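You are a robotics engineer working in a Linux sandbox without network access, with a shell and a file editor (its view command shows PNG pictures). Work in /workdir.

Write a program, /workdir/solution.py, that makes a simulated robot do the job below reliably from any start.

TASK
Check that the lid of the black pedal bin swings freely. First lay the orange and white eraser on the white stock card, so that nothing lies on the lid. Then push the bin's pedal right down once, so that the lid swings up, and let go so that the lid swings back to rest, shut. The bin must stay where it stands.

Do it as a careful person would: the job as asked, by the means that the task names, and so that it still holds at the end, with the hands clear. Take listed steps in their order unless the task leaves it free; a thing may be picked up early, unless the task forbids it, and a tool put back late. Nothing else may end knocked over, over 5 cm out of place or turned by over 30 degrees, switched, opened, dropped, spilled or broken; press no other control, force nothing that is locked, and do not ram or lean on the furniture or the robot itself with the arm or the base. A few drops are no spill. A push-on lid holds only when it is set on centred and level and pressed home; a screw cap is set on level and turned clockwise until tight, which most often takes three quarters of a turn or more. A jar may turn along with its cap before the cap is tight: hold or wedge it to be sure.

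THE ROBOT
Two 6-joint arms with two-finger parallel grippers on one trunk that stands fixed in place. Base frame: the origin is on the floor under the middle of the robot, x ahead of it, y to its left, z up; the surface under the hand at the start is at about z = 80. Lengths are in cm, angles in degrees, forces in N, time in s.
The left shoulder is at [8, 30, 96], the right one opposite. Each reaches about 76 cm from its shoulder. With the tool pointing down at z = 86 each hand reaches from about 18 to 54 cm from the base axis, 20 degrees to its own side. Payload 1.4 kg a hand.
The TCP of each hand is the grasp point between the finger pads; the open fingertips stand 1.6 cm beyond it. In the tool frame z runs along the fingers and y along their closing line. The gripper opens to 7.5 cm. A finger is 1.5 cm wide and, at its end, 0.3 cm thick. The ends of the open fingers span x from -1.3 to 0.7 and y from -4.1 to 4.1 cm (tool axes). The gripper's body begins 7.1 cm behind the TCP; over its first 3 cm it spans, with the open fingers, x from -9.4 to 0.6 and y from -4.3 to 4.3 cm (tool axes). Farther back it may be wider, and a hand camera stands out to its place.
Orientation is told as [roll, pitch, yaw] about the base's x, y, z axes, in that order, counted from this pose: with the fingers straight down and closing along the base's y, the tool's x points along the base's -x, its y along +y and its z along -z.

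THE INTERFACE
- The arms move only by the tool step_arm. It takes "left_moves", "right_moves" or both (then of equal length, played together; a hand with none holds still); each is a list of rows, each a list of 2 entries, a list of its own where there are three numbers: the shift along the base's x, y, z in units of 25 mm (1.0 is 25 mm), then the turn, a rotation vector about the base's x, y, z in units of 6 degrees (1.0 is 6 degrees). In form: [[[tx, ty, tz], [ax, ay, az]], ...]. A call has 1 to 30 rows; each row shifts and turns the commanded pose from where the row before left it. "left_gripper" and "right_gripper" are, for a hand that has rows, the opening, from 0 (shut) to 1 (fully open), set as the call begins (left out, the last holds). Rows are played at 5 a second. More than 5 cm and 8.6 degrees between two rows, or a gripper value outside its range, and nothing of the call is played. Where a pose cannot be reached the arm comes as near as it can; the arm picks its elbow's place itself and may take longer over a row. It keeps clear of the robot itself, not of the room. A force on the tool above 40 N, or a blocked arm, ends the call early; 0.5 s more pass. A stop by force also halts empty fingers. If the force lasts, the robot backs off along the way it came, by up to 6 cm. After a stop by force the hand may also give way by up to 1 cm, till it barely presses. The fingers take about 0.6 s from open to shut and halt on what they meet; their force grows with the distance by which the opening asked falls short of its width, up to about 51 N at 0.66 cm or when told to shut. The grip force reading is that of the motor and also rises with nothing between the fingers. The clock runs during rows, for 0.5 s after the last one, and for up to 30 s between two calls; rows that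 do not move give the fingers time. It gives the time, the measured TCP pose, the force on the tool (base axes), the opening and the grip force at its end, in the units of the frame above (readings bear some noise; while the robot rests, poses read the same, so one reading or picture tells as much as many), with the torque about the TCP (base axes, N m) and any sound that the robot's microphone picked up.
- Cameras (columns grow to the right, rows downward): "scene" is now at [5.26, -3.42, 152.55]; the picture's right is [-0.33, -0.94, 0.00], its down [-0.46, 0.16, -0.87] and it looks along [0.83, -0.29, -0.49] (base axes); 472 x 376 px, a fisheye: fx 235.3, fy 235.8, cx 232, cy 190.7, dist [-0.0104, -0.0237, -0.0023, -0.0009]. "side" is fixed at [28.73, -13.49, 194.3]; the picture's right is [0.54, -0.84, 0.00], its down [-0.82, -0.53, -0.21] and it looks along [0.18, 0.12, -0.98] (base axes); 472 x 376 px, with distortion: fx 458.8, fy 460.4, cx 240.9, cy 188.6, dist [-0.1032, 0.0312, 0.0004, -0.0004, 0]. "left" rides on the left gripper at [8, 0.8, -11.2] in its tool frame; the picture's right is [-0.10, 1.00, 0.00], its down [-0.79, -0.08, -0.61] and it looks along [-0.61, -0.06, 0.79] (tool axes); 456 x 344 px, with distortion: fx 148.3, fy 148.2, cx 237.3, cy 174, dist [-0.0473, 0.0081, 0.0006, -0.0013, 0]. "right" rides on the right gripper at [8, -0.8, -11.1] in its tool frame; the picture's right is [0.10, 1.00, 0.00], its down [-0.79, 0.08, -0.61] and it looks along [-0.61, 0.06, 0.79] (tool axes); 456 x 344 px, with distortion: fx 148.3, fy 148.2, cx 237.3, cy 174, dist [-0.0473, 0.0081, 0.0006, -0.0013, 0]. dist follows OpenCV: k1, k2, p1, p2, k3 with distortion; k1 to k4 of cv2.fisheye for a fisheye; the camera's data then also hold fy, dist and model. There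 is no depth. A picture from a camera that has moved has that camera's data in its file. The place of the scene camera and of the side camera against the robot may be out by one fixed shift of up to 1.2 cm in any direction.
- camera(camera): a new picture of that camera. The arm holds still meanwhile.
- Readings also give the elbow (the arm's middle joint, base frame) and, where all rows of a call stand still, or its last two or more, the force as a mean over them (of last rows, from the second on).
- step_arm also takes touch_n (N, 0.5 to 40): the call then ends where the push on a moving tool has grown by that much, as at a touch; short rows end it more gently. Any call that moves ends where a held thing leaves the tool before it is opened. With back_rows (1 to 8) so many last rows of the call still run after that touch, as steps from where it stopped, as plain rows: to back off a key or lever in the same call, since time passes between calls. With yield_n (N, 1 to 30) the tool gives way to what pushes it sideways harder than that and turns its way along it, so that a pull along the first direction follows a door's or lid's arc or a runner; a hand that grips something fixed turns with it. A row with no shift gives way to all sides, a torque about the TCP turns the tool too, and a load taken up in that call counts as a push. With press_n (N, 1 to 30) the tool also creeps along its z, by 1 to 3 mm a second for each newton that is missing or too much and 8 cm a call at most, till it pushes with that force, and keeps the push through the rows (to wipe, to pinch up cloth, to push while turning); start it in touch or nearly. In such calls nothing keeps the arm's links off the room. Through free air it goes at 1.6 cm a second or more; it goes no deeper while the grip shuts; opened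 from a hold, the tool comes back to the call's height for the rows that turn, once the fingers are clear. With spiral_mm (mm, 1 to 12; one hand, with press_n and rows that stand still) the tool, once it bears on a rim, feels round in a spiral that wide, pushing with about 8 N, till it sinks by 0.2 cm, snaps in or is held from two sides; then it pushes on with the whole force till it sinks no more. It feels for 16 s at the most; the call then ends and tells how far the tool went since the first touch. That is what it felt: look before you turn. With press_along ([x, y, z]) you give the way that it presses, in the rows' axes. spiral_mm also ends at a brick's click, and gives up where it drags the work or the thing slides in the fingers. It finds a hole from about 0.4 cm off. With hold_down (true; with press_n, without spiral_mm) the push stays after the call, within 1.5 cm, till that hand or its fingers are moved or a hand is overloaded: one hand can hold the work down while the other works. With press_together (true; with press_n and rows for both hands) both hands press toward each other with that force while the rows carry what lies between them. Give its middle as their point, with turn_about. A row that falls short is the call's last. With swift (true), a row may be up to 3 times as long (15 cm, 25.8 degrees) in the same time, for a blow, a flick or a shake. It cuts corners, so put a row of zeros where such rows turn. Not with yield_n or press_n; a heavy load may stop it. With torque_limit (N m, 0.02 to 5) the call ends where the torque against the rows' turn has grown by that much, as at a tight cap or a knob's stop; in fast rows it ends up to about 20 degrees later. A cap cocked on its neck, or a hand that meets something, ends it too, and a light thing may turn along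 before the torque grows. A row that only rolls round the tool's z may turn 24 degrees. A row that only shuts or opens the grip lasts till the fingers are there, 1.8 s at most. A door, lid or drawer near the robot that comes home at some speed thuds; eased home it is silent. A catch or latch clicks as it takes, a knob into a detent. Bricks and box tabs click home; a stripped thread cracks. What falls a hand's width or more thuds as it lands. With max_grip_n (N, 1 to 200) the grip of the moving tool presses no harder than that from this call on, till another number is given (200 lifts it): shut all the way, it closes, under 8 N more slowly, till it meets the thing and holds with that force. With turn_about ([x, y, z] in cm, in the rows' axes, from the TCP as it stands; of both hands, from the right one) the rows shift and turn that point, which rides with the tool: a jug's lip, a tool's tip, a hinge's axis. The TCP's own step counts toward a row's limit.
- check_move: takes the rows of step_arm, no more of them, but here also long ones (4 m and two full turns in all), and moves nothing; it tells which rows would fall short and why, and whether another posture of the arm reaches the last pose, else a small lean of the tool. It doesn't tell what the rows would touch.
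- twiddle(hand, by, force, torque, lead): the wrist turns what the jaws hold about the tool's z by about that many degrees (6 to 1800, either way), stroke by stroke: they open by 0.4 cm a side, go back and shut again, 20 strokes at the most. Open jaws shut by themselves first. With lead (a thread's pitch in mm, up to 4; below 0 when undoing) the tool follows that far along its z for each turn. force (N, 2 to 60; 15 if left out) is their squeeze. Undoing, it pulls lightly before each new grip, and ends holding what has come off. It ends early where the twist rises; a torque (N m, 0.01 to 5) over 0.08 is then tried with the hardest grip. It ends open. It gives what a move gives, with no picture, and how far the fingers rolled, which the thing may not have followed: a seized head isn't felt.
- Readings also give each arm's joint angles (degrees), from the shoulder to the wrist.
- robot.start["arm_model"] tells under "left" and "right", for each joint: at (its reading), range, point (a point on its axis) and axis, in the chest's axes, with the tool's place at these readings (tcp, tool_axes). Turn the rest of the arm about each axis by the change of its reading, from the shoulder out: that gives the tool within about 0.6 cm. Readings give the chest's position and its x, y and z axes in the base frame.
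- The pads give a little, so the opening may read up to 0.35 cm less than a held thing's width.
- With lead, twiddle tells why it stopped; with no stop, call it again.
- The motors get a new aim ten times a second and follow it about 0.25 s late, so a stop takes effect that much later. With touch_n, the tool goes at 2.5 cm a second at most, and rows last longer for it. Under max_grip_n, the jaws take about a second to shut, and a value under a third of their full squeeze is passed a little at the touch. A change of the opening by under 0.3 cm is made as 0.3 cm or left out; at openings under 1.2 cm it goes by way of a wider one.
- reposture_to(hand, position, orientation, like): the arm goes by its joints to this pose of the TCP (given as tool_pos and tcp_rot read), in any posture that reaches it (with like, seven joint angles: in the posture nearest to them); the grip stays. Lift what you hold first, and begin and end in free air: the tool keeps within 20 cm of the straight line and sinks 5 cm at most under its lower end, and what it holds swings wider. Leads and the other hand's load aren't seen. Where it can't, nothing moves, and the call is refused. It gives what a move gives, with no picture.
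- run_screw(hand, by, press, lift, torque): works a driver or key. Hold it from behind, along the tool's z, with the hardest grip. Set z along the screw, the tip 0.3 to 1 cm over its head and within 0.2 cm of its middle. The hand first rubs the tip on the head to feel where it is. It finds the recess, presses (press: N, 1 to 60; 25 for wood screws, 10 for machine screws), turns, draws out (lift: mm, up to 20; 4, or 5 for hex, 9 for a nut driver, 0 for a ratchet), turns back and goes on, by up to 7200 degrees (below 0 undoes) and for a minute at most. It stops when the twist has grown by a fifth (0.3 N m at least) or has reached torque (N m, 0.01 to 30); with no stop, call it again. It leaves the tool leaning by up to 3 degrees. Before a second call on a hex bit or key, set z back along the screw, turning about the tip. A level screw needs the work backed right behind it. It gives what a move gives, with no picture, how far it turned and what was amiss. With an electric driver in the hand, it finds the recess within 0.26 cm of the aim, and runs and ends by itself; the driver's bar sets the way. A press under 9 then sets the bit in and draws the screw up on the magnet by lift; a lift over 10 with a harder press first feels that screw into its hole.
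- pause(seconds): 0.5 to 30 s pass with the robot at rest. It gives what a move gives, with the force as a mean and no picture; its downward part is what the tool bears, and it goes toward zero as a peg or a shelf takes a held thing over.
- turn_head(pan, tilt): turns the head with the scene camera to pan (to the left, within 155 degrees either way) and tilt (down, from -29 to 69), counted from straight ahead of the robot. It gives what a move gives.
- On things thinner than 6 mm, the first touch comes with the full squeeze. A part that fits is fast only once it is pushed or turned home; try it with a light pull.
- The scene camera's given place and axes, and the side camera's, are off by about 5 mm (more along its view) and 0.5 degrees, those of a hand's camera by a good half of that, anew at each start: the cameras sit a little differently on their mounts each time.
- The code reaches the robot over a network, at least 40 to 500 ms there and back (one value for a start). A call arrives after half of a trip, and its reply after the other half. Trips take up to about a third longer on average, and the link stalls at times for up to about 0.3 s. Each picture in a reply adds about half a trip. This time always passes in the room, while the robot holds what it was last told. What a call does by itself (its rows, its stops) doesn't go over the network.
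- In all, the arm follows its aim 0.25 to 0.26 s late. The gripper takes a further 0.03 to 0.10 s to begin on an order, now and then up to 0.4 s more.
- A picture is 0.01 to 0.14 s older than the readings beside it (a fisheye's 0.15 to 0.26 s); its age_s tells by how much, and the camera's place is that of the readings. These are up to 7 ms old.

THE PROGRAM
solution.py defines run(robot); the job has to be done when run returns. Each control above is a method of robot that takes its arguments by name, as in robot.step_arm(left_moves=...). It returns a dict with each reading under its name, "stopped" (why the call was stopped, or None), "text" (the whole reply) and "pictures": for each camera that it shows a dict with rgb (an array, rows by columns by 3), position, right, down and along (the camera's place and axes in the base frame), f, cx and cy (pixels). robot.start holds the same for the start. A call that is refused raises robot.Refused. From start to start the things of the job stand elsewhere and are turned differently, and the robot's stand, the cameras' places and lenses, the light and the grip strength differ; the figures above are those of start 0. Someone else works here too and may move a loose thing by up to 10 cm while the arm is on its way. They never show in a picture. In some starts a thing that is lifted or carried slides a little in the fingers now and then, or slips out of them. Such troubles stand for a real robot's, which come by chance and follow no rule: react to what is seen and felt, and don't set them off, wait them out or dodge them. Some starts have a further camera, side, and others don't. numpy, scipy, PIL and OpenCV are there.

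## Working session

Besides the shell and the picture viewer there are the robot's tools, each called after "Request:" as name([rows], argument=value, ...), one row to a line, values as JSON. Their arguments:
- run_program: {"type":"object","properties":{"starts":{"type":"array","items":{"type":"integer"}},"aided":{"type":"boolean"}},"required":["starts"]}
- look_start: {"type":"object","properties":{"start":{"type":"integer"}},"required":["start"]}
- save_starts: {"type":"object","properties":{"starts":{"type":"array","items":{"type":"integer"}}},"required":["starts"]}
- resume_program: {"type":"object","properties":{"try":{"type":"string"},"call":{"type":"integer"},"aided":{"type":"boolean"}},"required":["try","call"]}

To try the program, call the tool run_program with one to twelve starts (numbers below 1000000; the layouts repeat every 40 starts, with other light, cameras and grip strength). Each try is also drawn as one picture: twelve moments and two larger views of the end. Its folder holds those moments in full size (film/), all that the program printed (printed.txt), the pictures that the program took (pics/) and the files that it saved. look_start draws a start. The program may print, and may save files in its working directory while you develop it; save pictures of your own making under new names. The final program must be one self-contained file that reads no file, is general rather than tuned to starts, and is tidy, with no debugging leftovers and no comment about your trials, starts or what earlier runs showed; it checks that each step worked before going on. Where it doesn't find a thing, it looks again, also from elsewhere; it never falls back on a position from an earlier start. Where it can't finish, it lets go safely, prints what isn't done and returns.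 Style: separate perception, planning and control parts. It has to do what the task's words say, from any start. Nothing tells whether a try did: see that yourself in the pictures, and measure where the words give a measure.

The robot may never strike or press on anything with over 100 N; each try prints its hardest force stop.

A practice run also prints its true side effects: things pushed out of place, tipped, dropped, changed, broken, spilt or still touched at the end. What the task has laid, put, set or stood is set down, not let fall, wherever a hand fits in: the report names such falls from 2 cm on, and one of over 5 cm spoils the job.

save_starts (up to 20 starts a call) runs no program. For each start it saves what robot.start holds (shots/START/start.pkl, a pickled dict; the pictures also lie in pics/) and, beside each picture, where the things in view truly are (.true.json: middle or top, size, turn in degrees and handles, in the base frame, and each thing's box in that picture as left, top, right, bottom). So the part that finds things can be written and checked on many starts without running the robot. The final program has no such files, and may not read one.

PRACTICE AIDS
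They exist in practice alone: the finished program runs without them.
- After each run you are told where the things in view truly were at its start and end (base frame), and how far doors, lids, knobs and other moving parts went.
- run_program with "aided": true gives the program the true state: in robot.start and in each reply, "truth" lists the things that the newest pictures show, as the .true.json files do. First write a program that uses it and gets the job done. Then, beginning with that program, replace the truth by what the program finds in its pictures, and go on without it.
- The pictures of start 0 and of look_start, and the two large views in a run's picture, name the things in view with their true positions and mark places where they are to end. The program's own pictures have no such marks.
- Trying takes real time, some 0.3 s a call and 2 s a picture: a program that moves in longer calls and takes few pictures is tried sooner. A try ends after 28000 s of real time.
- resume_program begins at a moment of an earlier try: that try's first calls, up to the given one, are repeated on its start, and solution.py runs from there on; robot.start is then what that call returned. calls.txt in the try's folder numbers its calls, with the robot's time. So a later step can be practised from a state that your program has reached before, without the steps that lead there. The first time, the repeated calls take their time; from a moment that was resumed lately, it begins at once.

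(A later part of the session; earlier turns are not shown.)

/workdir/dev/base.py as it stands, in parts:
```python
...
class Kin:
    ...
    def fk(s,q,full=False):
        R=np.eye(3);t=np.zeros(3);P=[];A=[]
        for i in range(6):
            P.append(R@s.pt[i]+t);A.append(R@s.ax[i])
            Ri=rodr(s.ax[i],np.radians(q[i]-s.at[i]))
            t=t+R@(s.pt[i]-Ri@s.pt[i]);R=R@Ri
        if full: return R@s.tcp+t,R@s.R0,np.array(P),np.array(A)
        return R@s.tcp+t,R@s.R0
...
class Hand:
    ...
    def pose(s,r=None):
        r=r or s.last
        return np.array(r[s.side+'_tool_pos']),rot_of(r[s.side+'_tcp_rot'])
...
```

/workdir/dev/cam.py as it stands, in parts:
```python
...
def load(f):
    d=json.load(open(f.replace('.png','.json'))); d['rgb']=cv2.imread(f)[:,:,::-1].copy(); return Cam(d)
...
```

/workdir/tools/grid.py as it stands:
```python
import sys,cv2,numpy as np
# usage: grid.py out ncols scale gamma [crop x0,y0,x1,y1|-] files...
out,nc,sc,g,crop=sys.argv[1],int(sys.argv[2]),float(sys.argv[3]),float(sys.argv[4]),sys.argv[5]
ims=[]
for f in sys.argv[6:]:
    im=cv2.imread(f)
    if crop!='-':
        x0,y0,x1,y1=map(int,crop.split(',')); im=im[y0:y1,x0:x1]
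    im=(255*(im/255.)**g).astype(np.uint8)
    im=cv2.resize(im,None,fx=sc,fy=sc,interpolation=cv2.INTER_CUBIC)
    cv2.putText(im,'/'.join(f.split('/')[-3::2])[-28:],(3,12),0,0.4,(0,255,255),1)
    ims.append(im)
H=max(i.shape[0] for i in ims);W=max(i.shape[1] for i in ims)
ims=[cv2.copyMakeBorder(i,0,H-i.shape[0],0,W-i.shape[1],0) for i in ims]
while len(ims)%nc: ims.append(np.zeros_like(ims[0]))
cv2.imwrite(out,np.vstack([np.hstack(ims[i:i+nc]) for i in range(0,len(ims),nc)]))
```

View /workdir/view/g.png

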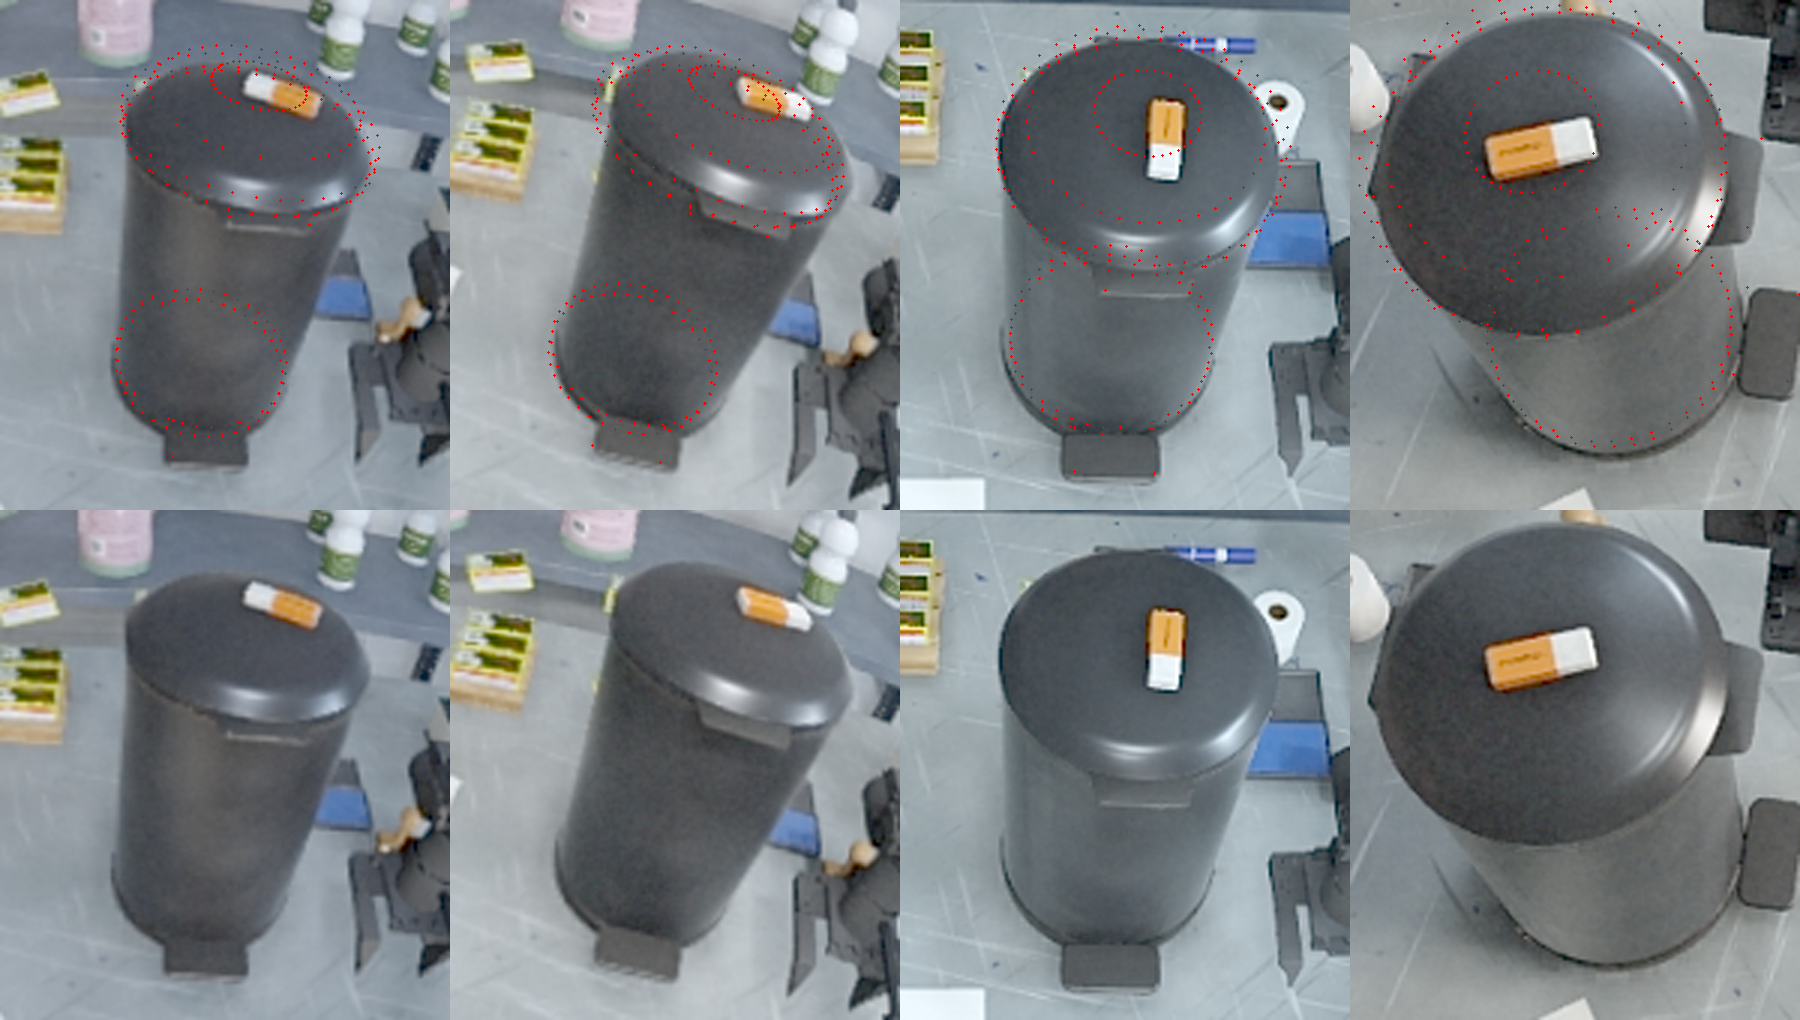

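```bash
cd /workdir; mkdir -p src; cat > src/a_geometry.py <<'E'
"""Lay the eraser on the stock card, then work the pedal bin's lid once by its pedal.

Parts: models of the things, perception, planning, control, and the job itself.
Lengths are in cm, angles in degrees and forces in N, all in the robot's base frame.
"""
from dataclasses import dataclass, replace
from itertools import product

import cv2
import numpy as np
from scipy import ndimage
from scipy.optimize import least_squares
from scipy.spatial import ConvexHull
from scipy.spatial.transform import Rotation

# ======================================================================================
# Models of the things
# ======================================================================================

UP = np.array([0.0, 0.0, 1.0])
TABLE_Z = 80.0
CARD_SIZE = np.array([12.7, 7.6])
ERASER_SIZE = np.array([6.2, 2.2, 1.2])

# The bin's own frame: origin under its middle, x out through the pedal.
BIN_RADIUS = 11.0
LID_PROFILE = np.array([(0.0, 38.95), (5.5, 38.55), (8.5, 37.7), (10.2, 36.5), (11.0, 35.0)])
LID_TAB = np.array([(10.5, -3.2, 34.6), (13.3, 3.2, 35.4)])
PEDAL = np.array([(11.3, -4.2, 3.4), (15.9, 4.2, 4.4)])
PEDAL_TRAVEL = 2.3


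def unit(v):
    return v / np.linalg.norm(v, axis=-1, keepdims=True)


def wrap(angle, period=360.0):
    return (angle + period / 2) % period - period / 2


def turn_by(rotvec):
    return Rotation.from_rotvec(rotvec, degrees=True).as_matrix()


def turn_between(start, end):
    return Rotation.from_matrix(end @ start.T).as_rotvec(degrees=True)


def level(heading):
    return np.array([np.cos(np.radians(heading)), np.sin(np.radians(heading)), 0.0])


def heading_of(v):
    return float(np.degrees(np.arctan2(v[1], v[0])))


def box_corners(low, high):
    return np.array(list(product(*zip(low, high))), float)


@dataclass(frozen=True)
class Pose:
    """A frame: its origin p and its axes as the columns of R."""
    p: np.ndarray
    R: np.ndarray

    def to_base(self, points):
        return np.asarray(points, float) @ self.R.T + self.p

    def to_local(self, points):
        return (np.asarray(points, float) - self.p) @ self.R

    def shifted(self, shift):
        return Pose(self.p + shift, self.R)

    def toward(self, other, part):
        return Pose(self.p + part * (other.p - self.p),
                    turn_by(part * turn_between(self.R, other.R)) @ self.R)

    @property
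    def yaw(self):
        return heading_of(self.R[:, 0])


def upright(point, yaw):
    return Pose(np.array(point, float), turn_by(yaw * UP))


def lid_height(bin_, point):
    radius = np.hypot(*(point - bin_.p)[:2])
    return bin_.p[2] + float(np.interp(radius, *LID_PROFILE.T))
E
cat > src/c_planning.py <<'E'


# ======================================================================================
# Planning
# ======================================================================================

TOOL_DOWN = np.diag([-1.0, 1.0, -1.0])
FULL_GAP = 7.5
FINGERTIP = np.array([0.7, 0.0, 1.6])
REACH_RESERVE = 0.8
JOINT_RESERVE = 4.0


def aim(heading, lean, roll=0.0):
    """Tool axes that lean from straight down toward a heading, then roll about the fingers."""
    return turn_by(heading * UP) @ turn_by([0, -lean, 0]) @ TOOL_DOWN @ turn_by(roll * UP)


def chain(start, end, count):
    return np.linspace(np.asarray(start, float), np.asarray(end, float), count)


class ArmModel:
    """Closed-form kinematics of one arm, and its shape as a set of balls."""

    def __init__(self, start, side):
        model = start["arm_model"][side]
        joints = [i for i, (low, high) in enumerate(model["range"]) if high > low]
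        points = np.array(model["point"])[joints] + start["chest position"]
        axes = np.array(model["axis"])[joints]
        tool = Pose(np.array(model["tcp"]) + start["chest position"], np.array(model["tool_axes"]).T)
        self.side = side
        self.limits = np.array(model["range"])[joints]
        self.base = np.array([*points[0, :2], points[1, 2]])
        self.shoulder_offset = np.linalg.norm(points[1] - self.base)
        self.upper, self.fore = np.linalg.norm(np.diff(points[1:4], axis=0), axis=1)
        bend = np.arccos(unit(points[2] - points[1]) @ unit(points[3] - points[2]))
        self.straight_elbow = model["at"][joints[2]] - np.degrees(bend)
        wrist = points[4] + axes[4] * ((points[5] - points[4]) @ axes[4])
        self.wrist_in_tool = tool.to_local(wrist)
        self.wrist_link = np.linalg.norm(wrist - points[3])
        self.camera_in_tool = tool.to_local(start["pictures"][side]["position"])

    def posture(self, pose):
        """The arm's joints at a tool pose, or None where it doesn't reach it with a reserve."""
        wrist = pose.to_base(self.wrist_in_tool)
        out = unit((wrist - self.base) * [1, 1, 0])
        across = np.cross(UP, out)
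        fingers = pose.R[:, 2]
        link = unit(fingers - across * (fingers @ across))
        swing_axis = np.cross(link, across)
        shoulder = self.base + self.shoulder_offset * out
        knuckle = wrist - self.wrist_link * link
        span = np.linalg.norm(knuckle - shoulder)
        spare = self.upper + self.fore - span
        if spare < REACH_RESERVE or span < 12.0:
            return None
        inner = np.arccos((self.upper ** 2 + span ** 2 - self.fore ** 2) / (2 * self.upper * span))
        first = np.arctan2((knuckle - shoulder) @ out, (knuckle - shoulder)[2]) - inner
        elbow = shoulder + self.upper * (np.sin(first) * out + np.cos(first) * UP)
        second = np.arctan2((knuckle - elbow) @ out, (knuckle - elbow)[2])
        bend = wrap(np.degrees(second - first)) + self.straight_elbow
        pitch = wrap(np.degrees(np.arctan2(link @ out, link[2]) - first) - bend)
        swing = 90 + np.degrees(np.arcsin(fingers @ across))
        roll = np.degrees(np.arctan2(swing_axis @ pose.R[:, 1], -swing_axis @ pose.R[:, 0]))
        angles = np.array([heading_of(out), np.degrees(first), bend, pitch, swing, roll])
        room = np.minimum(angles - self.limits[:, 0], self.limits[:, 1] - angles).min()
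        if room < JOINT_RESERVE:
            return None
        tube = np.radians(self.straight_elbow) + second
        tube_start = knuckle - 0.97 * self.fore * (np.sin(tube) * out + np.cos(tube) * UP)
        return Posture(pose, angles, spare, room, shoulder, elbow, tube_start, knuckle, wrist, swing_axis)

    def camera_balls(self, pose):
        x, y, z = self.camera_in_tool
        centres = np.vstack([[x + 0.7, y, z - 1.0], chain([0, y, z - 1.1], [x - 1, y, z - 1.1], 5)])
        return pose.to_base(centres), np.array([1.65] + [0.8] * 5)

    @staticmethod
    def gripper_balls(pose, gap):
        """The gripper without the ends of its fingers."""
        half = gap / 2
        fingers = [(x, s * (half + y), z, r) for s in (-1, 1) for x, y, z, r in (
            (-0.4, 0.8, -3.5, 1.0), (-0.7, 1.3, -6.0, 1.3), (-3.0, 0.8, -3.5, 1.0),
            (-4.4, 1.3, -6.0, 1.3), (-8.3, 1.3, -6.5, 1.2))]
        plate = [(x, y, -8.0, 1.3) for x in (-0.6, -4.4, -8.2) for y in (-3.2, 0, 3.2)]
        motors = [(-4.4, 0, z, 3.3) for z in (-11, -14, -17)] + [(-8.0, 0, -10.5, 2.0)]
        balls = np.array(fingers + plate + motors)
        return pose.to_base(balls[:, :3]), balls[:, 3]

    @staticmethod
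    def link_balls(posture):
        motor = [posture.wrist + along * posture.swing_axis for along in (4.5, 7.5)]
        centres = np.vstack([motor, [posture.knuckle], chain(posture.tube_start, posture.knuckle, 8),
                             chain(posture.shoulder, posture.elbow, 5)])
        return centres, np.array([3.8] * 2 + [4.3] + [3.7] * 8 + [4.5] * 5)

    def balls(self, posture, gap):
        parts = (self.camera_balls(posture.pose), self.gripper_balls(posture.pose, gap),
                 self.link_balls(posture))
        return np.vstack([c for c, _ in parts]), np.concatenate([r for _, r in parts])


@dataclass(frozen=True)
class Posture:
    pose: Pose
    angles: np.ndarray
    spare_reach: float
    spare_angle: float
    shoulder: np.ndarray
    elbow: np.ndarray
    tube_start: np.ndarray
    knuckle: np.ndarray
    wrist: np.ndarray
    swing_axis: np.ndarray


def distance_to_box(points, box):
    beyond = np.maximum(box[0] - points, points - box[1])
    return np.linalg.norm(np.maximum(beyond, 0), axis=1) + np.minimum(beyond.max(axis=1), 0)


def distance_to_bin(bin_, points, with_pedal=True):
    local = bin_.to_local(points)
    section = np.column_stack([np.hypot(local[:, 0], local[:, 1]), local[:, 2]])
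    outline = np.vstack([LID_PROFILE, [(BIN_RADIUS, -5.0)]])
    edges = np.diff(outline, axis=0)
    offsets = section[:, None] - outline[:-1]
    part = np.clip((offsets * edges).sum(2) / (edges ** 2).sum(1), 0, 1)
    distance = np.linalg.norm(offsets - part[..., None] * edges, axis=2).min(1)
    inside = (section[:, 0] < BIN_RADIUS) & (section[:, 1] < np.interp(section[:, 0], *LID_PROFILE.T))
    distance = np.minimum(np.where(inside, -distance, distance), distance_to_box(local, LID_TAB))
    return np.minimum(distance, distance_to_box(local, PEDAL)) if with_pedal else distance


def clearance(bin_, balls, with_pedal=True):
    centres, radii = balls
    return float((np.minimum(distance_to_bin(bin_, centres, with_pedal), centres[:, 2] - TABLE_Z) - radii).min())
E
cat > tools/t3.py <<'E'
import pickle,sys,time
exec(open('src/a_geometry.py').read()+open('src/c_planning.py').read())
sys.path.insert(0,'dev'); import base
st=pickle.load(open('shots/0/start.pkl','rb'))
A={s:ArmModel(st,s) for s in('left','right')}
for s,a in A.items():
    print({k:np.round(v,2) for k,v in vars(a).items() if k not in('side','limits')})
    k=base.Kin(st,s)
    for q in ([20,10,70,30,70,40],[-30,40,50,-20,130,-80]):
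        p,R=k.fk(q); print(q,a.posture(Pose(p,R)).angles.round(1))
def best(bx,by,ex,ey,yaw):
    B=upright([bx,by,80],180); c=np.array([bx+ex,by+ey,0.]); out=[]
    for s,a in A.items():
        for mode,ax,offs,shifts in (('W',[yaw,yaw+180],(-30,-15,0,15,30),(0.5,-0.5,-1.3)),('L',[yaw+90,yaw+270],(-12,0,12),(0.7,))):
            for h0,o,sh in product(ax,offs,shifts):
                h=h0+o
                if abs(wrap(h-heading_of(c-a.base)))>70: continue
                tip=c+level(h0)*sh; tip[2]=lid_height(B,tip)+0.05
                for lean in range(35,90,3):
                    R=aim(h,lean); P=Pose(tip-R@FINGERTIP,R); po=a.posture(P)
                    if po is None: continue
                    cl=min(clearance(B,a.camera_balls(P)),clearance(B,a.link_balls(po)))
                    out.append((min(cl,2.5)+min(po.spare_reach,2.5)*0.5-abs(o)*0.02-lean*0.01,s,mode,round(wrap(h)),o,sh,lean,round(cl,1),round(po.spare_reach,1)))
    return max(out) if out else None
import json,glob
for s in range(30):
    th={}
    for f in glob.glob(f'shots/{s}/pics/*.true.json'):
        for t in json.load(open(f))['things']: th[t['name']]=t
    b=th['pedal bin']['centre'];e=th['eraser']
    print(s,b[:2],np.round(np.array(e['centre'][:2])-b[:2],1),e['yaw'],[str(x) for x in best(b[0],b[1],e['centre'][0]-b[0],e['centre'][1]-b[1],e['yaw'])[1:]])
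for by in(-5,-15):
  for yaw in range(0,180,30):
    r=best(60,by,3.7,1.5,yaw); print(by,yaw,[str(x) for x in r[1:]] if r else None)
E
time python3 tools/t3.py
```

```text
{'base': array([ 6.  , 29.99, 96.  ]), 'shoulder_offset': np.float64(2.0), 'upper': np.float64(26.4), 'fore': np.float64(25.22), 'straight_elbow': np.float64(13.77), 'wrist_in_tool': array([-4.400e+00,  1.000e-02, -1.663e+01]), 'wrist_link': np.float64(7.4), 'camera_in_tool': array([  7.98,   0.68, -11.27])}
[20, 10, 70, 30, 70, 40] [-20.  10.  70.  30.  70. -40.]
[-30, 40, 50, -20, 130, -80] [ 30.  40.  50. -20. 130.  80.]
{'base': array([  6.  , -30.01,  96.  ]), 'shoulder_offset': np.float64(2.0), 'upper': np.float64(26.4), 'fore': np.float64(25.22), 'straight_elbow': np.float64(13.75), 'wrist_in_tool': array([ -4.4 ,   0.  , -16.63]), 'wrist_link': np.float64(7.4), 'camera_in_tool': array([  8.06,  -0.61, -11.22])}
[20, 10, 70, 30, 70, 40] [ 20.  10.  70.  30. 110.  40.]
[-30, 40, 50, -20, 130, -80] [-30.  40.  50. -20.  50. -80.]
0 [60.0, -10.0] [-2.   1.4] 155.0 ['right', 'W', '-25', '0', '-0.5', '83', '3.7', '2.7']
1 [55.0, -10.0] [ 0.2 -2.3] 71.0 ['right', 'W', '71', '0', '0.5', '80', '4.0', '2.5']
2 [50.0, -15.0] [ 1.7 -2.8] 1.0 ['right', 'W', '1', '0', '-1.3', '56', '3.4', '2.5']
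3 [60.0, -5.0] [ 1.3 -2.9] 156.0 ['right', 'L', '66', '0', '0.7', '89', '3.0', '3.2']
4 [55.0, -10.0] [-0.3 -2.1] -77.0 ['right', 'L', '13', '0', '0.7', '65', '2.3', '3.1']
5 [55.0, -10.0] [-0.3  2.6] 127.0 ['left', 'W', '-53', '0', '-1.3', '77', '6.3', '3.0']
6 [55.0, -10.0] [-2.  -1.5] 176.0 ['right', 'W', '-4', '0', '0.5', '65', '2.9', '2.6']
7 [55.0, -15.0] [2.8 1.6] 99.0 ['left', 'W', '-51', '30', '-1.3', '89', '2.6', '3.0']
8 [60.0, -10.0] [-0.2  0.7] -159.0 ['right', 'W', '21', '0', '-1.3', '68', '2.4', '2.2']
9 [60.0, -10.0] [ 1.7 -0.2] 178.0 ['right', 'W', '28', '30', '-1.3', '74', '2.6', '3.6']
10 [50.0, -10.0] [-0.1 -1.1] -36.0 ['right', 'L', '54', '0', '0.7', '65', '4.1', '3.2']
11 [50.0, -10.0] [ 2.8 -1.2] -113.0 ['right', 'W', '67', '0', '0.5', '74', '2.8', '2.8']
12 [60.0, -10.0] [ 1.6 -0.6] 150.0 ['right', 'L', '60', '0', '0.7', '83', '1.3', '2.0']
13 [60.0, -15.0] [ 3.9 -1.2] 89.0 ['right', 'W', '59', '-30', '-1.3', '89', '2.4', '3.2']
14 [60.0, -10.0] [ 1.4 -0.2] 14.0 ['right', 'W', '29', '15', '-1.3', '71', '3.3', '2.5']
15 [55.0, -10.0] [-0.5 -2.6] 118.0 ['right', 'L', '28', '0', '0.7', '65', '4.9', '3.3']
16 [60.0, -10.0] [ 1.1 -1.6] -88.0 ['right', 'W', '62', '-30', '-0.5', '86', '3.2', '3.5']
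17 [60.0, -5.0] [0.8 2. ] 42.0 ['left', 'L', '-48', '0', '0.7', '86', '2.2', '3.0']
18 [60.0, -15.0] [ 1.5 -0.1] 47.0 ['right', 'W', '47', '0', '-1.3', '77', '3.1', '3.2']
19 [55.0, -5.0] [1.  3.9] 6.0 ['left', 'W', '-9', '-15', '-1.3', '77', '2.5', '3.7']
20 [55.0, -5.0] [-3.4 -0.6] 109.0 ['right', 'L', '19', '0', '0.7', '65', '3.9', '3.2']
21 [60.0, -10.0] [-2.2 -1.4] 153.0 ['right', 'W', '-27', '0', '-1.3', '80', '2.9', '2.5']
22 [60.0, -5.0] [0.5 2.7] -17.0 ['left', 'W', '-17', '0', '-1.3', '80', '3.7', '2.9']
23 [55.0, -10.0] [-0.9  0.3] -20.0 ['right', 'W', '-20', '0', '-1.3', '74', '2.6', '2.6']
24 [50.0, -5.0] [-1.   2.6] 92.0 ['left', 'W', '-88', '0', '0.5', '83', '4.2', '3.1']
25 [50.0, -10.0] [ 2.  -2.3] 164.0 ['right', 'L', '74', '0', '0.7', '80', '3.6', '3.8']
26 [55.0, -5.0] [1.3 0.9] 13.0 ['right', 'W', '28', '15', '-1.3', '68', '2.7', '2.8']
27 [55.0, -15.0] [-0.1  2.6] 122.0 ['left', 'W', '-58', '0', '-1.3', '83', '5.8', '2.8']
28 [55.0, -10.0] [1.9 2.9] 173.0 ['left', 'W', '-22', '-15', '-0.5', '80', '2.7', '2.6']
29 [55.0, -10.0] [-0.7  0.9] -130.0 ['right', 'W', '50', '0', '-0.5', '68', '3.7', '2.9']
-5 0 ['left', 'W', '-30', '-30', '-1.3', '83', '1.1', '2.0']
-5 30 ['right', 'W', '30', '0', '-1.3', '77', '0.0', '2.1']
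-5 60 ['right', 'W', '60', '0', '-1.3', '86', '0.2', '1.8']
-5 90 ['left', 'W', '-60', '30', '-1.3', '89', '2.9', '1.0']
-5 120 ['left', 'W', '-60', '0', '-1.3', '89', '2.8', '1.5']
-5 150 ['left', 'W', '-45', '-15', '-1.3', '86', '2.0', '2.6']
-15 0 ['right', 'W', '-15', '-15', '-1.3', '80', '0.4', '3.1']
-15 30 ['right', 'W', '30', '0', '-1.3', '74', '0.3', '2.7']
-15 60 ['right', 'W', '60', '0', '-1.3', '86', '0.2', '2.5']
-15 90 ['right', 'W', '60', '-30', '-1.3', '86', '0.2', '2.0']
-15 120 ['right', 'W', '-30', '30', '-1.3', '89', '0.4', '2.7']
-15 150 ['right', 'W', '-30', '0', '-1.3', '86', '0.8', '2.0']
real	0m4.364s
user	0m3.835s
sys	0m0.184s
```

```bash
cd /workdir; cat > src/c_planning2.py <<'E'


class Planner:
    """Poses and routes for one arm, clear of the bin, the table and the other arm."""

    def __init__(self, arm, bin_, other_balls):
        self.arm, self.bin, self.other_balls = arm, bin_, other_balls

    def room(self, pose, gap=FULL_GAP, with_pedal=True):
        """The least distance from the arm to anything at this pose; -inf if it is out of reach."""
        posture = self.arm.posture(pose)
        if posture is None:
            return -np.inf
        centres, radii = balls = self.arm.balls(posture, gap)
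        others, other_radii = self.other_balls
        apart = np.linalg.norm(centres[:, None] - others, axis=2) - radii[:, None] - other_radii
        return min(clearance(self.bin, balls, with_pedal), float(apart.min()) - ARM_SPACING)

    def line_is_clear(self, start, end, margin):
        """Whether the straight move keeps the margin, but for its ends where they have less."""
        length = max(np.linalg.norm(end.p - start.p), 0.4 * np.linalg.norm(turn_between(start.R, end.R)))
        first, last = (max(self.room(pose), -1.0) - 0.3 for pose in (start, end))
        for part in np.linspace(0, 1, int(length / 2) + 3)[1:-1]:
            pose = start.toward(end, part)
            needed = min(margin, first + 0.2 * part * length, last + 0.2 * (1 - part) * length)
            tips = pose.to_base([FINGERTIP + [0, s * FULL_GAP / 2, 0] for s in (-1, 1)])
            if min(self.room(pose), distance_to_bin(self.bin, tips).min()) < needed:
                return False
        return True

    def stations(self):
        """Poses in free air that a route may pass through."""
        inward = -np.sign(self.arm.base[1])
        for turn, (reach, z, lean) in product((-12, 5, 22, 40, 56), (
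                (30, 97, 20), (40, 97, 35), (34, 112, 50), (44, 112, 60), (36, 128, 65), (45, 130, 75))):
            heading = inward * turn
            pose = Pose(self.arm.base * [1, 1, 0] + reach * level(heading) + z * UP, aim(heading, lean))
            if self.room(pose) > TRAVEL_MARGIN:
                yield pose

    def route(self, start, goal):
        """The shortest chain of clear straight moves to the goal, or None."""
        nodes = [start, *self.stations(), goal]
        queue, settled = [(0.0, [0])], set()
        while queue:
            cost, path = heapq.heappop(queue)
            here = path[-1]
            if here in settled or (here and not self.line_is_clear(nodes[path[-2]], nodes[here], TRAVEL_MARGIN)):
                continue
            if here == len(nodes) - 1:
                return [nodes[i] for i in path[1:]]
            settled.add(here)
            for i, node in enumerate(nodes):
                if i not in settled:
                    step = (np.linalg.norm(node.p - nodes[here].p) + 3.0
                            + 0.15 * np.linalg.norm(turn_between(nodes[here].R, node.R)))
                    heapq.heappush(queue, (cost + step, path + [i]))
        return None
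E
sed -i 's/^JOINT_RESERVE = 4.0/JOINT_RESERVE = 4.0\nTRAVEL_MARGIN = 3.0\nARM_SPACING = 3.0/' src/c_planning.py
sed -i 's/^from dataclasses import dataclass, replace/import heapq\nfrom dataclasses import dataclass, replace/' src/a_geometry.py
cat > src/d_control.py <<'E'


# ======================================================================================
# Control
# ======================================================================================

SHIFT_UNIT, TURN_UNIT, MAX_ROWS = 2.5, 6.0, 30
STILL = [[0.0, 0.0, 0.0], [0.0, 0.0, 0.0]]


class Hand:
    """Moves one hand. Keeps the pose that it was last aimed at, which the soft joints trail."""

    def __init__(self, robot, side):
        self.robot, self.side = robot, side
        self.arm = ArmModel(robot.start, side)
        self.read(robot.start)
        self.aimed = self.pose

    def read(self, reply):
        tilt = Rotation.from_euler("xyz", reply[f"{self.side}_tcp_rot"], degrees=True).as_matrix()
        self.pose = Pose(np.array(reply[f"{self.side}_tool_pos"], float), tilt @ TOOL_DOWN)
        self.gap = reply[f"{self.side}_finger_gap"]
        self.force = np.array(reply[f"{self.side}_force"], float)
        self.reply = reply

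    def play(self, rows, opening=None, **options):
        """Plays rows; tells whether all of them ran."""
        if opening is not None:
            options[f"{self.side}_gripper"] = opening
        for first in range(0, len(rows), MAX_ROWS):
            self.read(self.robot.step_arm(**{f"{self.side}_moves": rows[first:first + MAX_ROWS]}, **options))
            if self.reply["stopped"] or "out of reach" in self.reply["text"]:
                self.aimed = self.pose
                return False
        return True

    def move(self, poses, pace=3.0, rest=0, **options):
        """Aims at the poses in turn, at the pace in cm a row."""
        rows = []
        for pose in poses:
            shift, turn = pose.p - self.aimed.p, turn_between(self.aimed.R, pose.R)
            count = int(max(np.linalg.norm(shift), np.linalg.norm(turn) / 2.2) / pace) + 1
            rows += [[(shift / count / SHIFT_UNIT).tolist(), (turn / count / TURN_UNIT).tolist()]] * count
            self.aimed = pose
        return self.play(rows + [STILL] * rest, **options)

    def corrected(self, goal):
        """The aim that takes the hand from where it is to the goal, trailing as it does now."""
        return Pose(self.aimed.p + goal.p - self.pose.p, goal.R @ self.pose.R.T @ self.aimed.R)

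    def steer(self, goal, tolerance=0.2, tries=3, pace=1.0):
        """Brings the hand itself, not only its aim, to the goal."""
        for _ in range(tries):
            if np.linalg.norm(goal.p - self.pose.p) < tolerance:
                break
            if not self.move([self.corrected(goal)], pace, rest=1):
                return False
        return True

    def grip(self, opening, force=200):
        self.play([STILL] * 7, opening, max_grip_n=force)

    def balls(self):
        posture = self.arm.posture(self.pose)
        return self.arm.balls(posture, self.gap) if posture else self.arm.gripper_balls(self.pose, self.gap)
E
cat > dev/e3.py <<'E'

import pickle
def T(r,n):
    for t in r['truth']:
        if t['name']==n: return t
LOG=[]
def show(h,tag):
    print(tag,'t',h.reply['time'],'pos',h.pose.p,'lag',(h.pose.p-h.aimed.p).round(2),turn_between(h.aimed.R,h.pose.R).round(1),'F',h.force,'gap',h.gap,h.reply['stopped'] or '')
def snap(robot,h,cam,tag):
    r=robot.camera(camera=cam); LOG.append(dict(tag=tag,cam=cam,pic=r['pictures'][cam],p=h.pose.p,R=h.pose.R,gap=h.gap,truth=r['truth'],side=h.side,q=h.reply[h.side+'_joint angles']))
    pickle.dump(LOG,open('log.pkl','wb')); return r
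def best(A,B,c,yaw):
    out=[]
    for s,a in A.items():
        for mode,ax,offs,shifts in (('W',[yaw,yaw+180],(-30,-15,0,15,30),(0.5,-0.5,-1.3)),('L',[yaw+90,yaw+270],(-12,0,12),(0.7,))):
            for h0,o,sh in product(ax,offs,shifts):
                h=h0+o
                if abs(wrap(h-heading_of(c-a.base)))>70: continue
                tip=c+level(h0)*sh; tip[2]=lid_height(B,tip)+0.05
                for lean in range(35,90,3):
                    R=aim(h,lean); P=Pose(tip-R@FINGERTIP,R); po=a.posture(P)
                    if po is None: continue
                    cl=min(clearance(B,a.camera_balls(P)),clearance(B,a.link_balls(po)))
                    out.append((min(cl,2.2)+min(po.spare_reach,2.2)*0.5-abs(o)*0.02-lean*0.02,s,mode,round(wrap(h)),o,sh,lean,round(cl,1),round(po.spare_reach,1),len(out),P))
    return max(out)
def run(robot):
    H={s:Hand(robot,s) for s in('left','right')}
    b=T(robot.start,'pedal bin')['centre']; B=upright([b[0],b[1],80],180); e=T(robot.start,'eraser')
    robot.turn_head(pan=-5,tilt=45); snap(robot,H['left'],'scene','head')
    g=best({s:h.arm for s,h in H.items()},B,np.array(e['centre']),e['yaw']); print(g[:-1])
    h=H[g[1]]; o=H['left' if g[1]=='right' else 'right']; G=g[-1]
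    pl=Planner(h.arm,B,o.balls()); back=UP-level(g[3])
    up=h.pose.shifted(8*UP)
    path=pl.route(up,G.shifted(9*back)); print([p.p.round() for p in path])
    h.move([up]+path,rest=2); show(h,'hover')
    for d in (9,6,4,2.5):
        h.steer(G.shifted(d*back)); show(h,f'h{d}'); snap(robot,h,h.side,f'h{d}')
    snap(robot,h,'scene','h')
    h.steer(G.shifted(1.2*back)); show(h,'h1'); snap(robot,h,h.side,'h1.2')
    h.move([h.corrected(G.shifted(0.6*UP))],1,rest=1); show(h,'d')
    for i in range(5):
        h.move([h.aimed.shifted(-0.4*UP)],1,rest=1); show(h,'d')
    snap(robot,h,h.side,'down')
    h.grip(0,15); show(h,'grip'); snap(robot,h,h.side,'grip')
    h.move([G.shifted(2*UP),G.shifted(9*back)],1.5,rest=1); show(h,'lift'); r=snap(robot,h,h.side,'lift'); print(T(r,'eraser'))
    snap(robot,h,'scene','lift')
    spot=np.array([b[0]-14,b[1]+20,80.]); hd=heading_of(spot-h.arm.base); R=aim(hd,48)
    P=Pose(spot-R@FINGERTIP,R)
    path=pl.route(h.pose,P.shifted(9*UP)); print([p.p.round() for p in path])
    h.move(path,rest=2); show(h,'above'); snap(robot,h,h.side,'above')
    h.move([P.shifted(4*UP)],1,rest=1); show(h,'d'); snap(robot,h,h.side,'above4')
    h.grip(0,4); show(h,'weak')
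    for i in range(11):
        h.move([h.aimed.shifted(-0.5*UP)],1,rest=1); show(h,'d'); t=T(h.reply,'eraser'); print('      ',t['centre'],t['tilt'],t['yaw'])
    snap(robot,h,h.side,'placed')
    h.grip(0.6 if g[2]=='W' else 1); t=T(h.reply,'eraser'); print('      ',t['centre'],t['tilt'],t['yaw'])
    h.move([P.shifted(12*UP)],1.5,rest=1); snap(robot,h,h.side,'after');snap(robot,h,'scene','after')
E
cat src/a_geometry.py src/c_planning.py src/c_planning2.py src/d_control.py dev/e3.py > solution.py
```

```text
(no output)
```

Request:
run_program(starts=[0,4], aided=true)

```text
start 0: the program crashed; ended at 2 s after 2 calls; force stops 0; side effects: none; picture: runs/005_start0/film.png
truly, at the start (base frame, cm): eraser middle [58.0, -8.6, 119.4], turned 155.0 degrees; stock card middle [57.1, 16.0, 80.0], turned -111.0 degrees; pedal middle [46.5, -10.0, 83.9], turned to -0.0 degrees (shut 0.0, open 6.0); pedal bin middle [60.0, -10.0, 97.2], turned -90.0 degrees; sponge middle [68.0, 33.0, 81.6]; rubber stamp middle [68.0, -38.0, 83.9], turned -90.0 degrees; spray bottle middle [67.5, 48.0, 93.5], turned -70.0 degrees; ink pad middle [77.0, -29.0, 80.8], turned -90.0 degrees; spray bottle trigger middle [66.2, 51.4, 102.5], turned to -0.0 degrees (shut 0.0, open 20.0); pedal bin lid middle [59.9, -10.0, 116.3], turned to -0.0 degrees (shut 0.0, open 94.0)
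truly, at the end (base frame, cm): eraser middle [58.0, -8.6, 119.4], turned 155.0 degrees; stock card middle [57.1, 16.0, 80.0], turned -111.0 degrees; pedal middle [46.5, -10.0, 83.9], turned to -0.0 degrees (shut 0.0, open 6.0); pedal bin middle [60.0, -10.0, 97.2], turned -90.0 degrees; sponge middle [68.0, 33.0, 81.6]; rubber stamp middle [68.0, -38.0, 83.9], turned -90.0 degrees; spray bottle middle [67.5, 48.0, 93.5], turned -70.0 degrees; ink pad middle [77.0, -29.0, 80.8], turned -90.0 degrees; spray bottle trigger middle [66.2, 51.4, 102.5], turned to -0.0 degrees (shut 0.0, open 20.0); pedal bin lid middle [59.9, -10.0, 116.3], turned to -0.0 degrees (shut 0.0, open 94.0)
truly, parts that move: pedal turns from 0 (shut) to 6 (open) degrees: -0 at the start, -0 to -0 on the way, -0 at the end; spray bottle trigger turns from 0 (shut) to 20 (open) degrees: -0 at the start, -0 to -0 on the way, -0 at the end; pedal bin lid turns from 0 (shut) to 94 (open) degrees: -0 at the start, -0 to -0 on the way, -0 at the end
(1.6400000000000001, 'right', 'W', -25, 0, 0.5, 83, 2.9, np.float64(2.4), 49)
Traceback (most recent call last):
  File "solution.py", line 390, in run
    path=pl.route(up,G.shifted(9*back)); print([p.p.round() for p in path])
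                                                                     ^^^^
TypeError: 'NoneType' object is not iterable

start 4: the program ran to its end; ended at 76 s after 53 calls; force stops 0; side effects: none; picture: runs/005_start4/film.png
truly, at the start (base frame, cm): eraser middle [54.7, -12.1, 119.4], turned -77.0 degrees; stock card middle [57.4, 18.9, 80.0], turned -9.0 degrees; pedal middle [41.5, -10.0, 83.9], turned to -0.0 degrees (shut 0.0, open 6.0); sponge middle [63.0, 33.0, 81.6]; rubber stamp middle [63.0, -38.0, 83.9], turned -90.0 degrees; pedal bin middle [55.0, -10.0, 97.2], turned -90.0 degrees; spray bottle middle [62.5, 48.0, 93.5], turned -70.0 degrees; ink pad middle [72.0, -29.0, 80.8], turned -90.0 degrees; spray bottle trigger middle [61.2, 51.4, 102.5], turned to -0.0 degrees (shut 0.0, open 20.0); pedal bin lid middle [54.9, -10.0, 116.3], turned to -0.0 degrees (shut 0.0, open 94.0); microfibre cloth middle [81.2, 37.7, 81.9], its own corners [[85.3, 48.1, 80.3], [90.8, 35.3, 80.3], [73.9, 30.5, 80.3], [81.5, 43.3, 84.5]], 32% lying open; price card middle [80.3, 15.0, 84.4], turned -90.0 degrees; label roll middle [83.0, -29.0, 83.1], turned -90.0 degrees; print key middle [71.2, -61.6, 85.2], slid to -0.0 (shut 0.0, open 0.3)
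truly, at the end (base frame, cm): eraser middle [56.8, -9.9, 119.5], turned -78.0 degrees; stock card middle [57.4, 18.9, 80.0], turned -9.0 degrees; pedal middle [41.5, -10.0, 83.9], turned to -0.0 degrees (shut 0.0, open 6.0); sponge middle [63.0, 33.0, 81.6]; pedal bin middle [55.0, -10.0, 97.2], turned -90.0 degrees; spray bottle middle [62.5, 48.0, 93.5], turned -70.0 degrees; spray bottle trigger middle [61.2, 51.4, 102.5], turned to -0.0 degrees (shut 0.0, open 20.0); pedal bin lid middle [54.9, -10.0, 116.3], turned to -0.0 degrees (shut 0.0, open 94.0); price card middle [80.3, 15.0, 84.4], turned -90.0 degrees; microfibre cloth middle [81.2, 37.7, 81.9], its own corners [[85.3, 48.1, 80.3], [90.8, 35.3, 80.3], [73.9, 30.5, 80.3], [81.5, 43.3, 84.5]], 32% lying open
truly, parts that move: pedal turns from 0 (shut) to 6 (open) degrees: -0 at the start, -0 to -0 on the way, -0 at the end; spray bottle trigger turns from 0 (shut) to 20 (open) degrees: -0 at the start, -0 to -0 on the way, -0 at the end; pedal bin lid turns from 0 (shut) to 94 (open) degrees: -0 at the start, -0 to -0 on the way, -0 at the end; print key slides from 0 (shut) to 3 (open) mm: -0 at the start, -0 to -0 on the way, -0 at the end
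0.19  0.19 -0.44] [-0.2  1.2 -0.4] F [2.6 1.3 2.8] gap 7.5 
d t 31.2 pos [ 54.27 -12.13 119.66] lag [ 0.22  0.23 -0.08] [ 0.   0.5 -0.4] F [3.4 2.9 4.9] gap 7.5 
d t 32.4 pos [ 54.35 -12.12 119.61] lag [0.3  0.24 0.27] [ 0.3 -0.2 -0.5] F [3.8 2.5 5.6] gap 7.5 
grip t 39.7 pos [ 54.39 -12.1  119.61] lag [0.34 0.26 0.27] [ 0.4 -0.5 -0.4] F [ 0.6 -1.  -0.4] gap 0.09 
lift t 43.1 pos [ 45.46 -14.2  128.82] lag [-0.03  0.03 -0.35] [-0.3  0.3 -0.1] F [-0.3 -0.6 -1.6] gap 0.09 
{'name': 'eraser', 'centre': [56.8, -9.9, 119.5], 'size': [6.2, 2.2, 1.2], 'yaw': -78.0, 'tilt': 4, 'foot_top_z': [118.8, 120.1]}
[array([ 31.,   6., 112.]), array([41.,  9., 91.])]
above t 49.3 pos [40.    9.46 90.23] lag [-0.53  0.   -0.36] [-1.3  0.6  0.1] F [-3.7 -3.6  0.5] gap 0.09 
d t 52.0 pos [40.48  9.86 85.97] lag [-0.05  0.4   0.38] [-0.6 -0.  -0.1] F [-1.   0.5  1.5] gap 0.09 
weak t 54.7 pos [40.48  9.83 85.95] lag [-0.05  0.37  0.36] [-0.6  0.  -0.1] F [-0.3  0.   1.9] gap 0.09 
d t 55.9 pos [40.55  9.76 85.38] lag [0.02 0.3  0.29] [-0.6  0.1 -0.3] F [-0.8 -0.1  1.7] gap 0.09 
       [56.8, -9.9, 119.5] 4 -78.0
d t 57.1 pos [40.51  9.77 84.94] lag [-0.02  0.31  0.35] [-0.6  0.1 -0.3] F [-0.7 -0.5  1.8] gap 0.09 
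       [56.8, -9.9, 119.5] 4 -78.0
d t 58.3 pos [40.5   9.75 84.42] lag [-0.03  0.29  0.33] [-0.7  0.1 -0.3] F [-0.6 -0.5  1.6] gap 0.09 
       [56.8, -9.9, 119.5] 4 -78.0
d t 59.7 pos [40.51  9.81 83.92] lag [-0.02  0.35  0.33] [-0.7  0.1 -0.3] F [-0.1  0.3  0.9] gap 0.09 
       [56.8, -9.9, 119.5] 4 -78.0
d t 60.9 pos [40.49  9.75 83.39] lag [-0.04  0.29  0.3 ] [-0.6  0.1 -0.3] F [-1.8  0.3  2.3] gap 0.09 
       [56.8, -9.9, 119.5] 4 -78.0
d t 62.1 pos [40.53  9.81 82.92] lag [0.   0.35 0.33] [-0.7  0.1 -0.3] F [0.5 0.8 2.4] gap 0.09 
       [56.8, -9.9, 119.5] 4 -78.0
d t 63.4 pos [40.55  9.8  82.43] lag [0.02 0.34 0.34] [-0.6  0.1 -0.3] F [0.2 0.7 2.5] gap 0.09 
       [56.8, -9.9, 119.5] 4 -78.0
d t 64.6 pos [40.55  9.82 81.9 ] lag [0.02 0.36 0.31] [-0.7  0.1 -0.3] F [-0.8  0.4  1.7] gap 0.09 
       [56.8, -9.9, 119.5] 4 -78.0
d t 65.8 pos [40.59  9.86 81.45] lag [0.06 0.4  0.36] [-0.5  0.  -0.3] F [-1.1  0.   2. ] gap 0.09 
       [56.8, -9.9, 119.5] 4 -78.0
d t 67.0 pos [40.62  9.9  81.41] lag [0.09 0.44 0.82] [-0.4 -0.1 -0.3] F [-1.5 -0.7  4. ] gap 0.09 
       [56.8, -9.9, 119.5] 4 -78.0
d t 68.2 pos [40.7  10.02 81.36] lag [0.17 0.56 1.27] [ 0.1 -0.4 -0.2] F [-2.4 -1.1  6.3] gap 0.09 
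       [56.8, -9.9, 119.5] 4 -78.0
       [56.8, -9.9, 119.5] 4 -78.0
```

```bash
cd /workdir; head -15 runs/005_start4/printed.txt; ls runs/005_start4; P=runs/005_start4/pics; python3 tools/grid.py view/g.png 4 2 0.6 130,30,360,230 $(ls $P/*_right.png | sed -n 2,9p)
```

```text
(2.0, 'right', 'L', 13, 0, 0.7, 65, 2.4, np.float64(3.1), 51)
[array([ 40., -27., 112.]), array([ 45., -14., 129.])]
hover t 7.2 pos [ 45.35 -14.37 129.51] lag [-0.14 -0.14  0.34] [ 0.4 -0.9  0.4] F [-0.4 -0.5  1. ] gap 7.5 
h9 t 8.2 pos [ 45.35 -14.36 129.51] lag [0. 0. 0.] [0. 0. 0.] F [-0.2 -0.6 -0.2] gap 7.5 
h6 t 13.1 pos [ 48.45 -13.62 126.13] lag [ 0.19  0.16 -0.87] [-0.4  1.7 -0.8] F [3.6 1.6 5. ] gap 7.5 
h4 t 17.5 pos [ 50.38 -13.11 124.4 ] lag [-0.26  0.14 -0.13] [-0.1  0.5 -0.2] F [-1.5  0.5  0. ] gap 7.5 
h2.5 t 19.5 pos [ 51.77 -12.71 122.65] lag [-0.31  0.2  -0.15] [-0.5  0.6 -0.2] F [1.4 1.6 2.7] gap 7.5 
h1 t 24.6 pos [ 53.17 -12.43 121.43] lag [ 0.21  0.16 -0.58] [-0.4  1.2 -0.3] F [5.6 3.  6.7] gap 7.5 
d t 26.4 pos [ 53.72 -12.36 121.06] lag [-0.33  0.   -0.28] [-0.3  1.3 -0.4] F [-3.8 -0.9 -2.9] gap 7.5 
d t 27.6 pos [ 54.01 -12.24 120.65] lag [-0.04  0.12 -0.29] [-0.2  1.2 -0.4] F [-0.1  0.5 -0.2] gap 7.5 
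d t 28.8 pos [ 54.22 -12.14 119.74] lag [ 0.17  0.22 -0.8 ] [-0.5  1.8 -0.4] F [4.5 2.6 3.1] gap 7.5 
d t 30.0 pos [ 54.24 -12.17 119.7 ] lag [ 0.19  0.19 -0.44] [-0.2  1.2 -0.4] F [2.6 1.3 2.8] gap 7.5 
d t 31.2 pos [ 54.27 -12.13 119.66] lag [ 0.22  0.23 -0.08] [ 0.   0.5 -0.4] F [3.4 2.9 4.9] gap 7.5 
d t 32.4 pos [ 54.35 -12.12 119.61] lag [0.3  0.24 0.27] [ 0.3 -0.2 -0.5] F [3.8 2.5 5.6] gap 7.5 
grip t 39.7 pos [ 54.39 -12.1  119.61] lag [0.34 0.26 0.27] [ 0.4 -0.5 -0.4] F [ 0.6 -1.  -0.4] gap 0.09 
calls.txt
film
film.png
log.pkl
pics
printed.txt
solution.py
```

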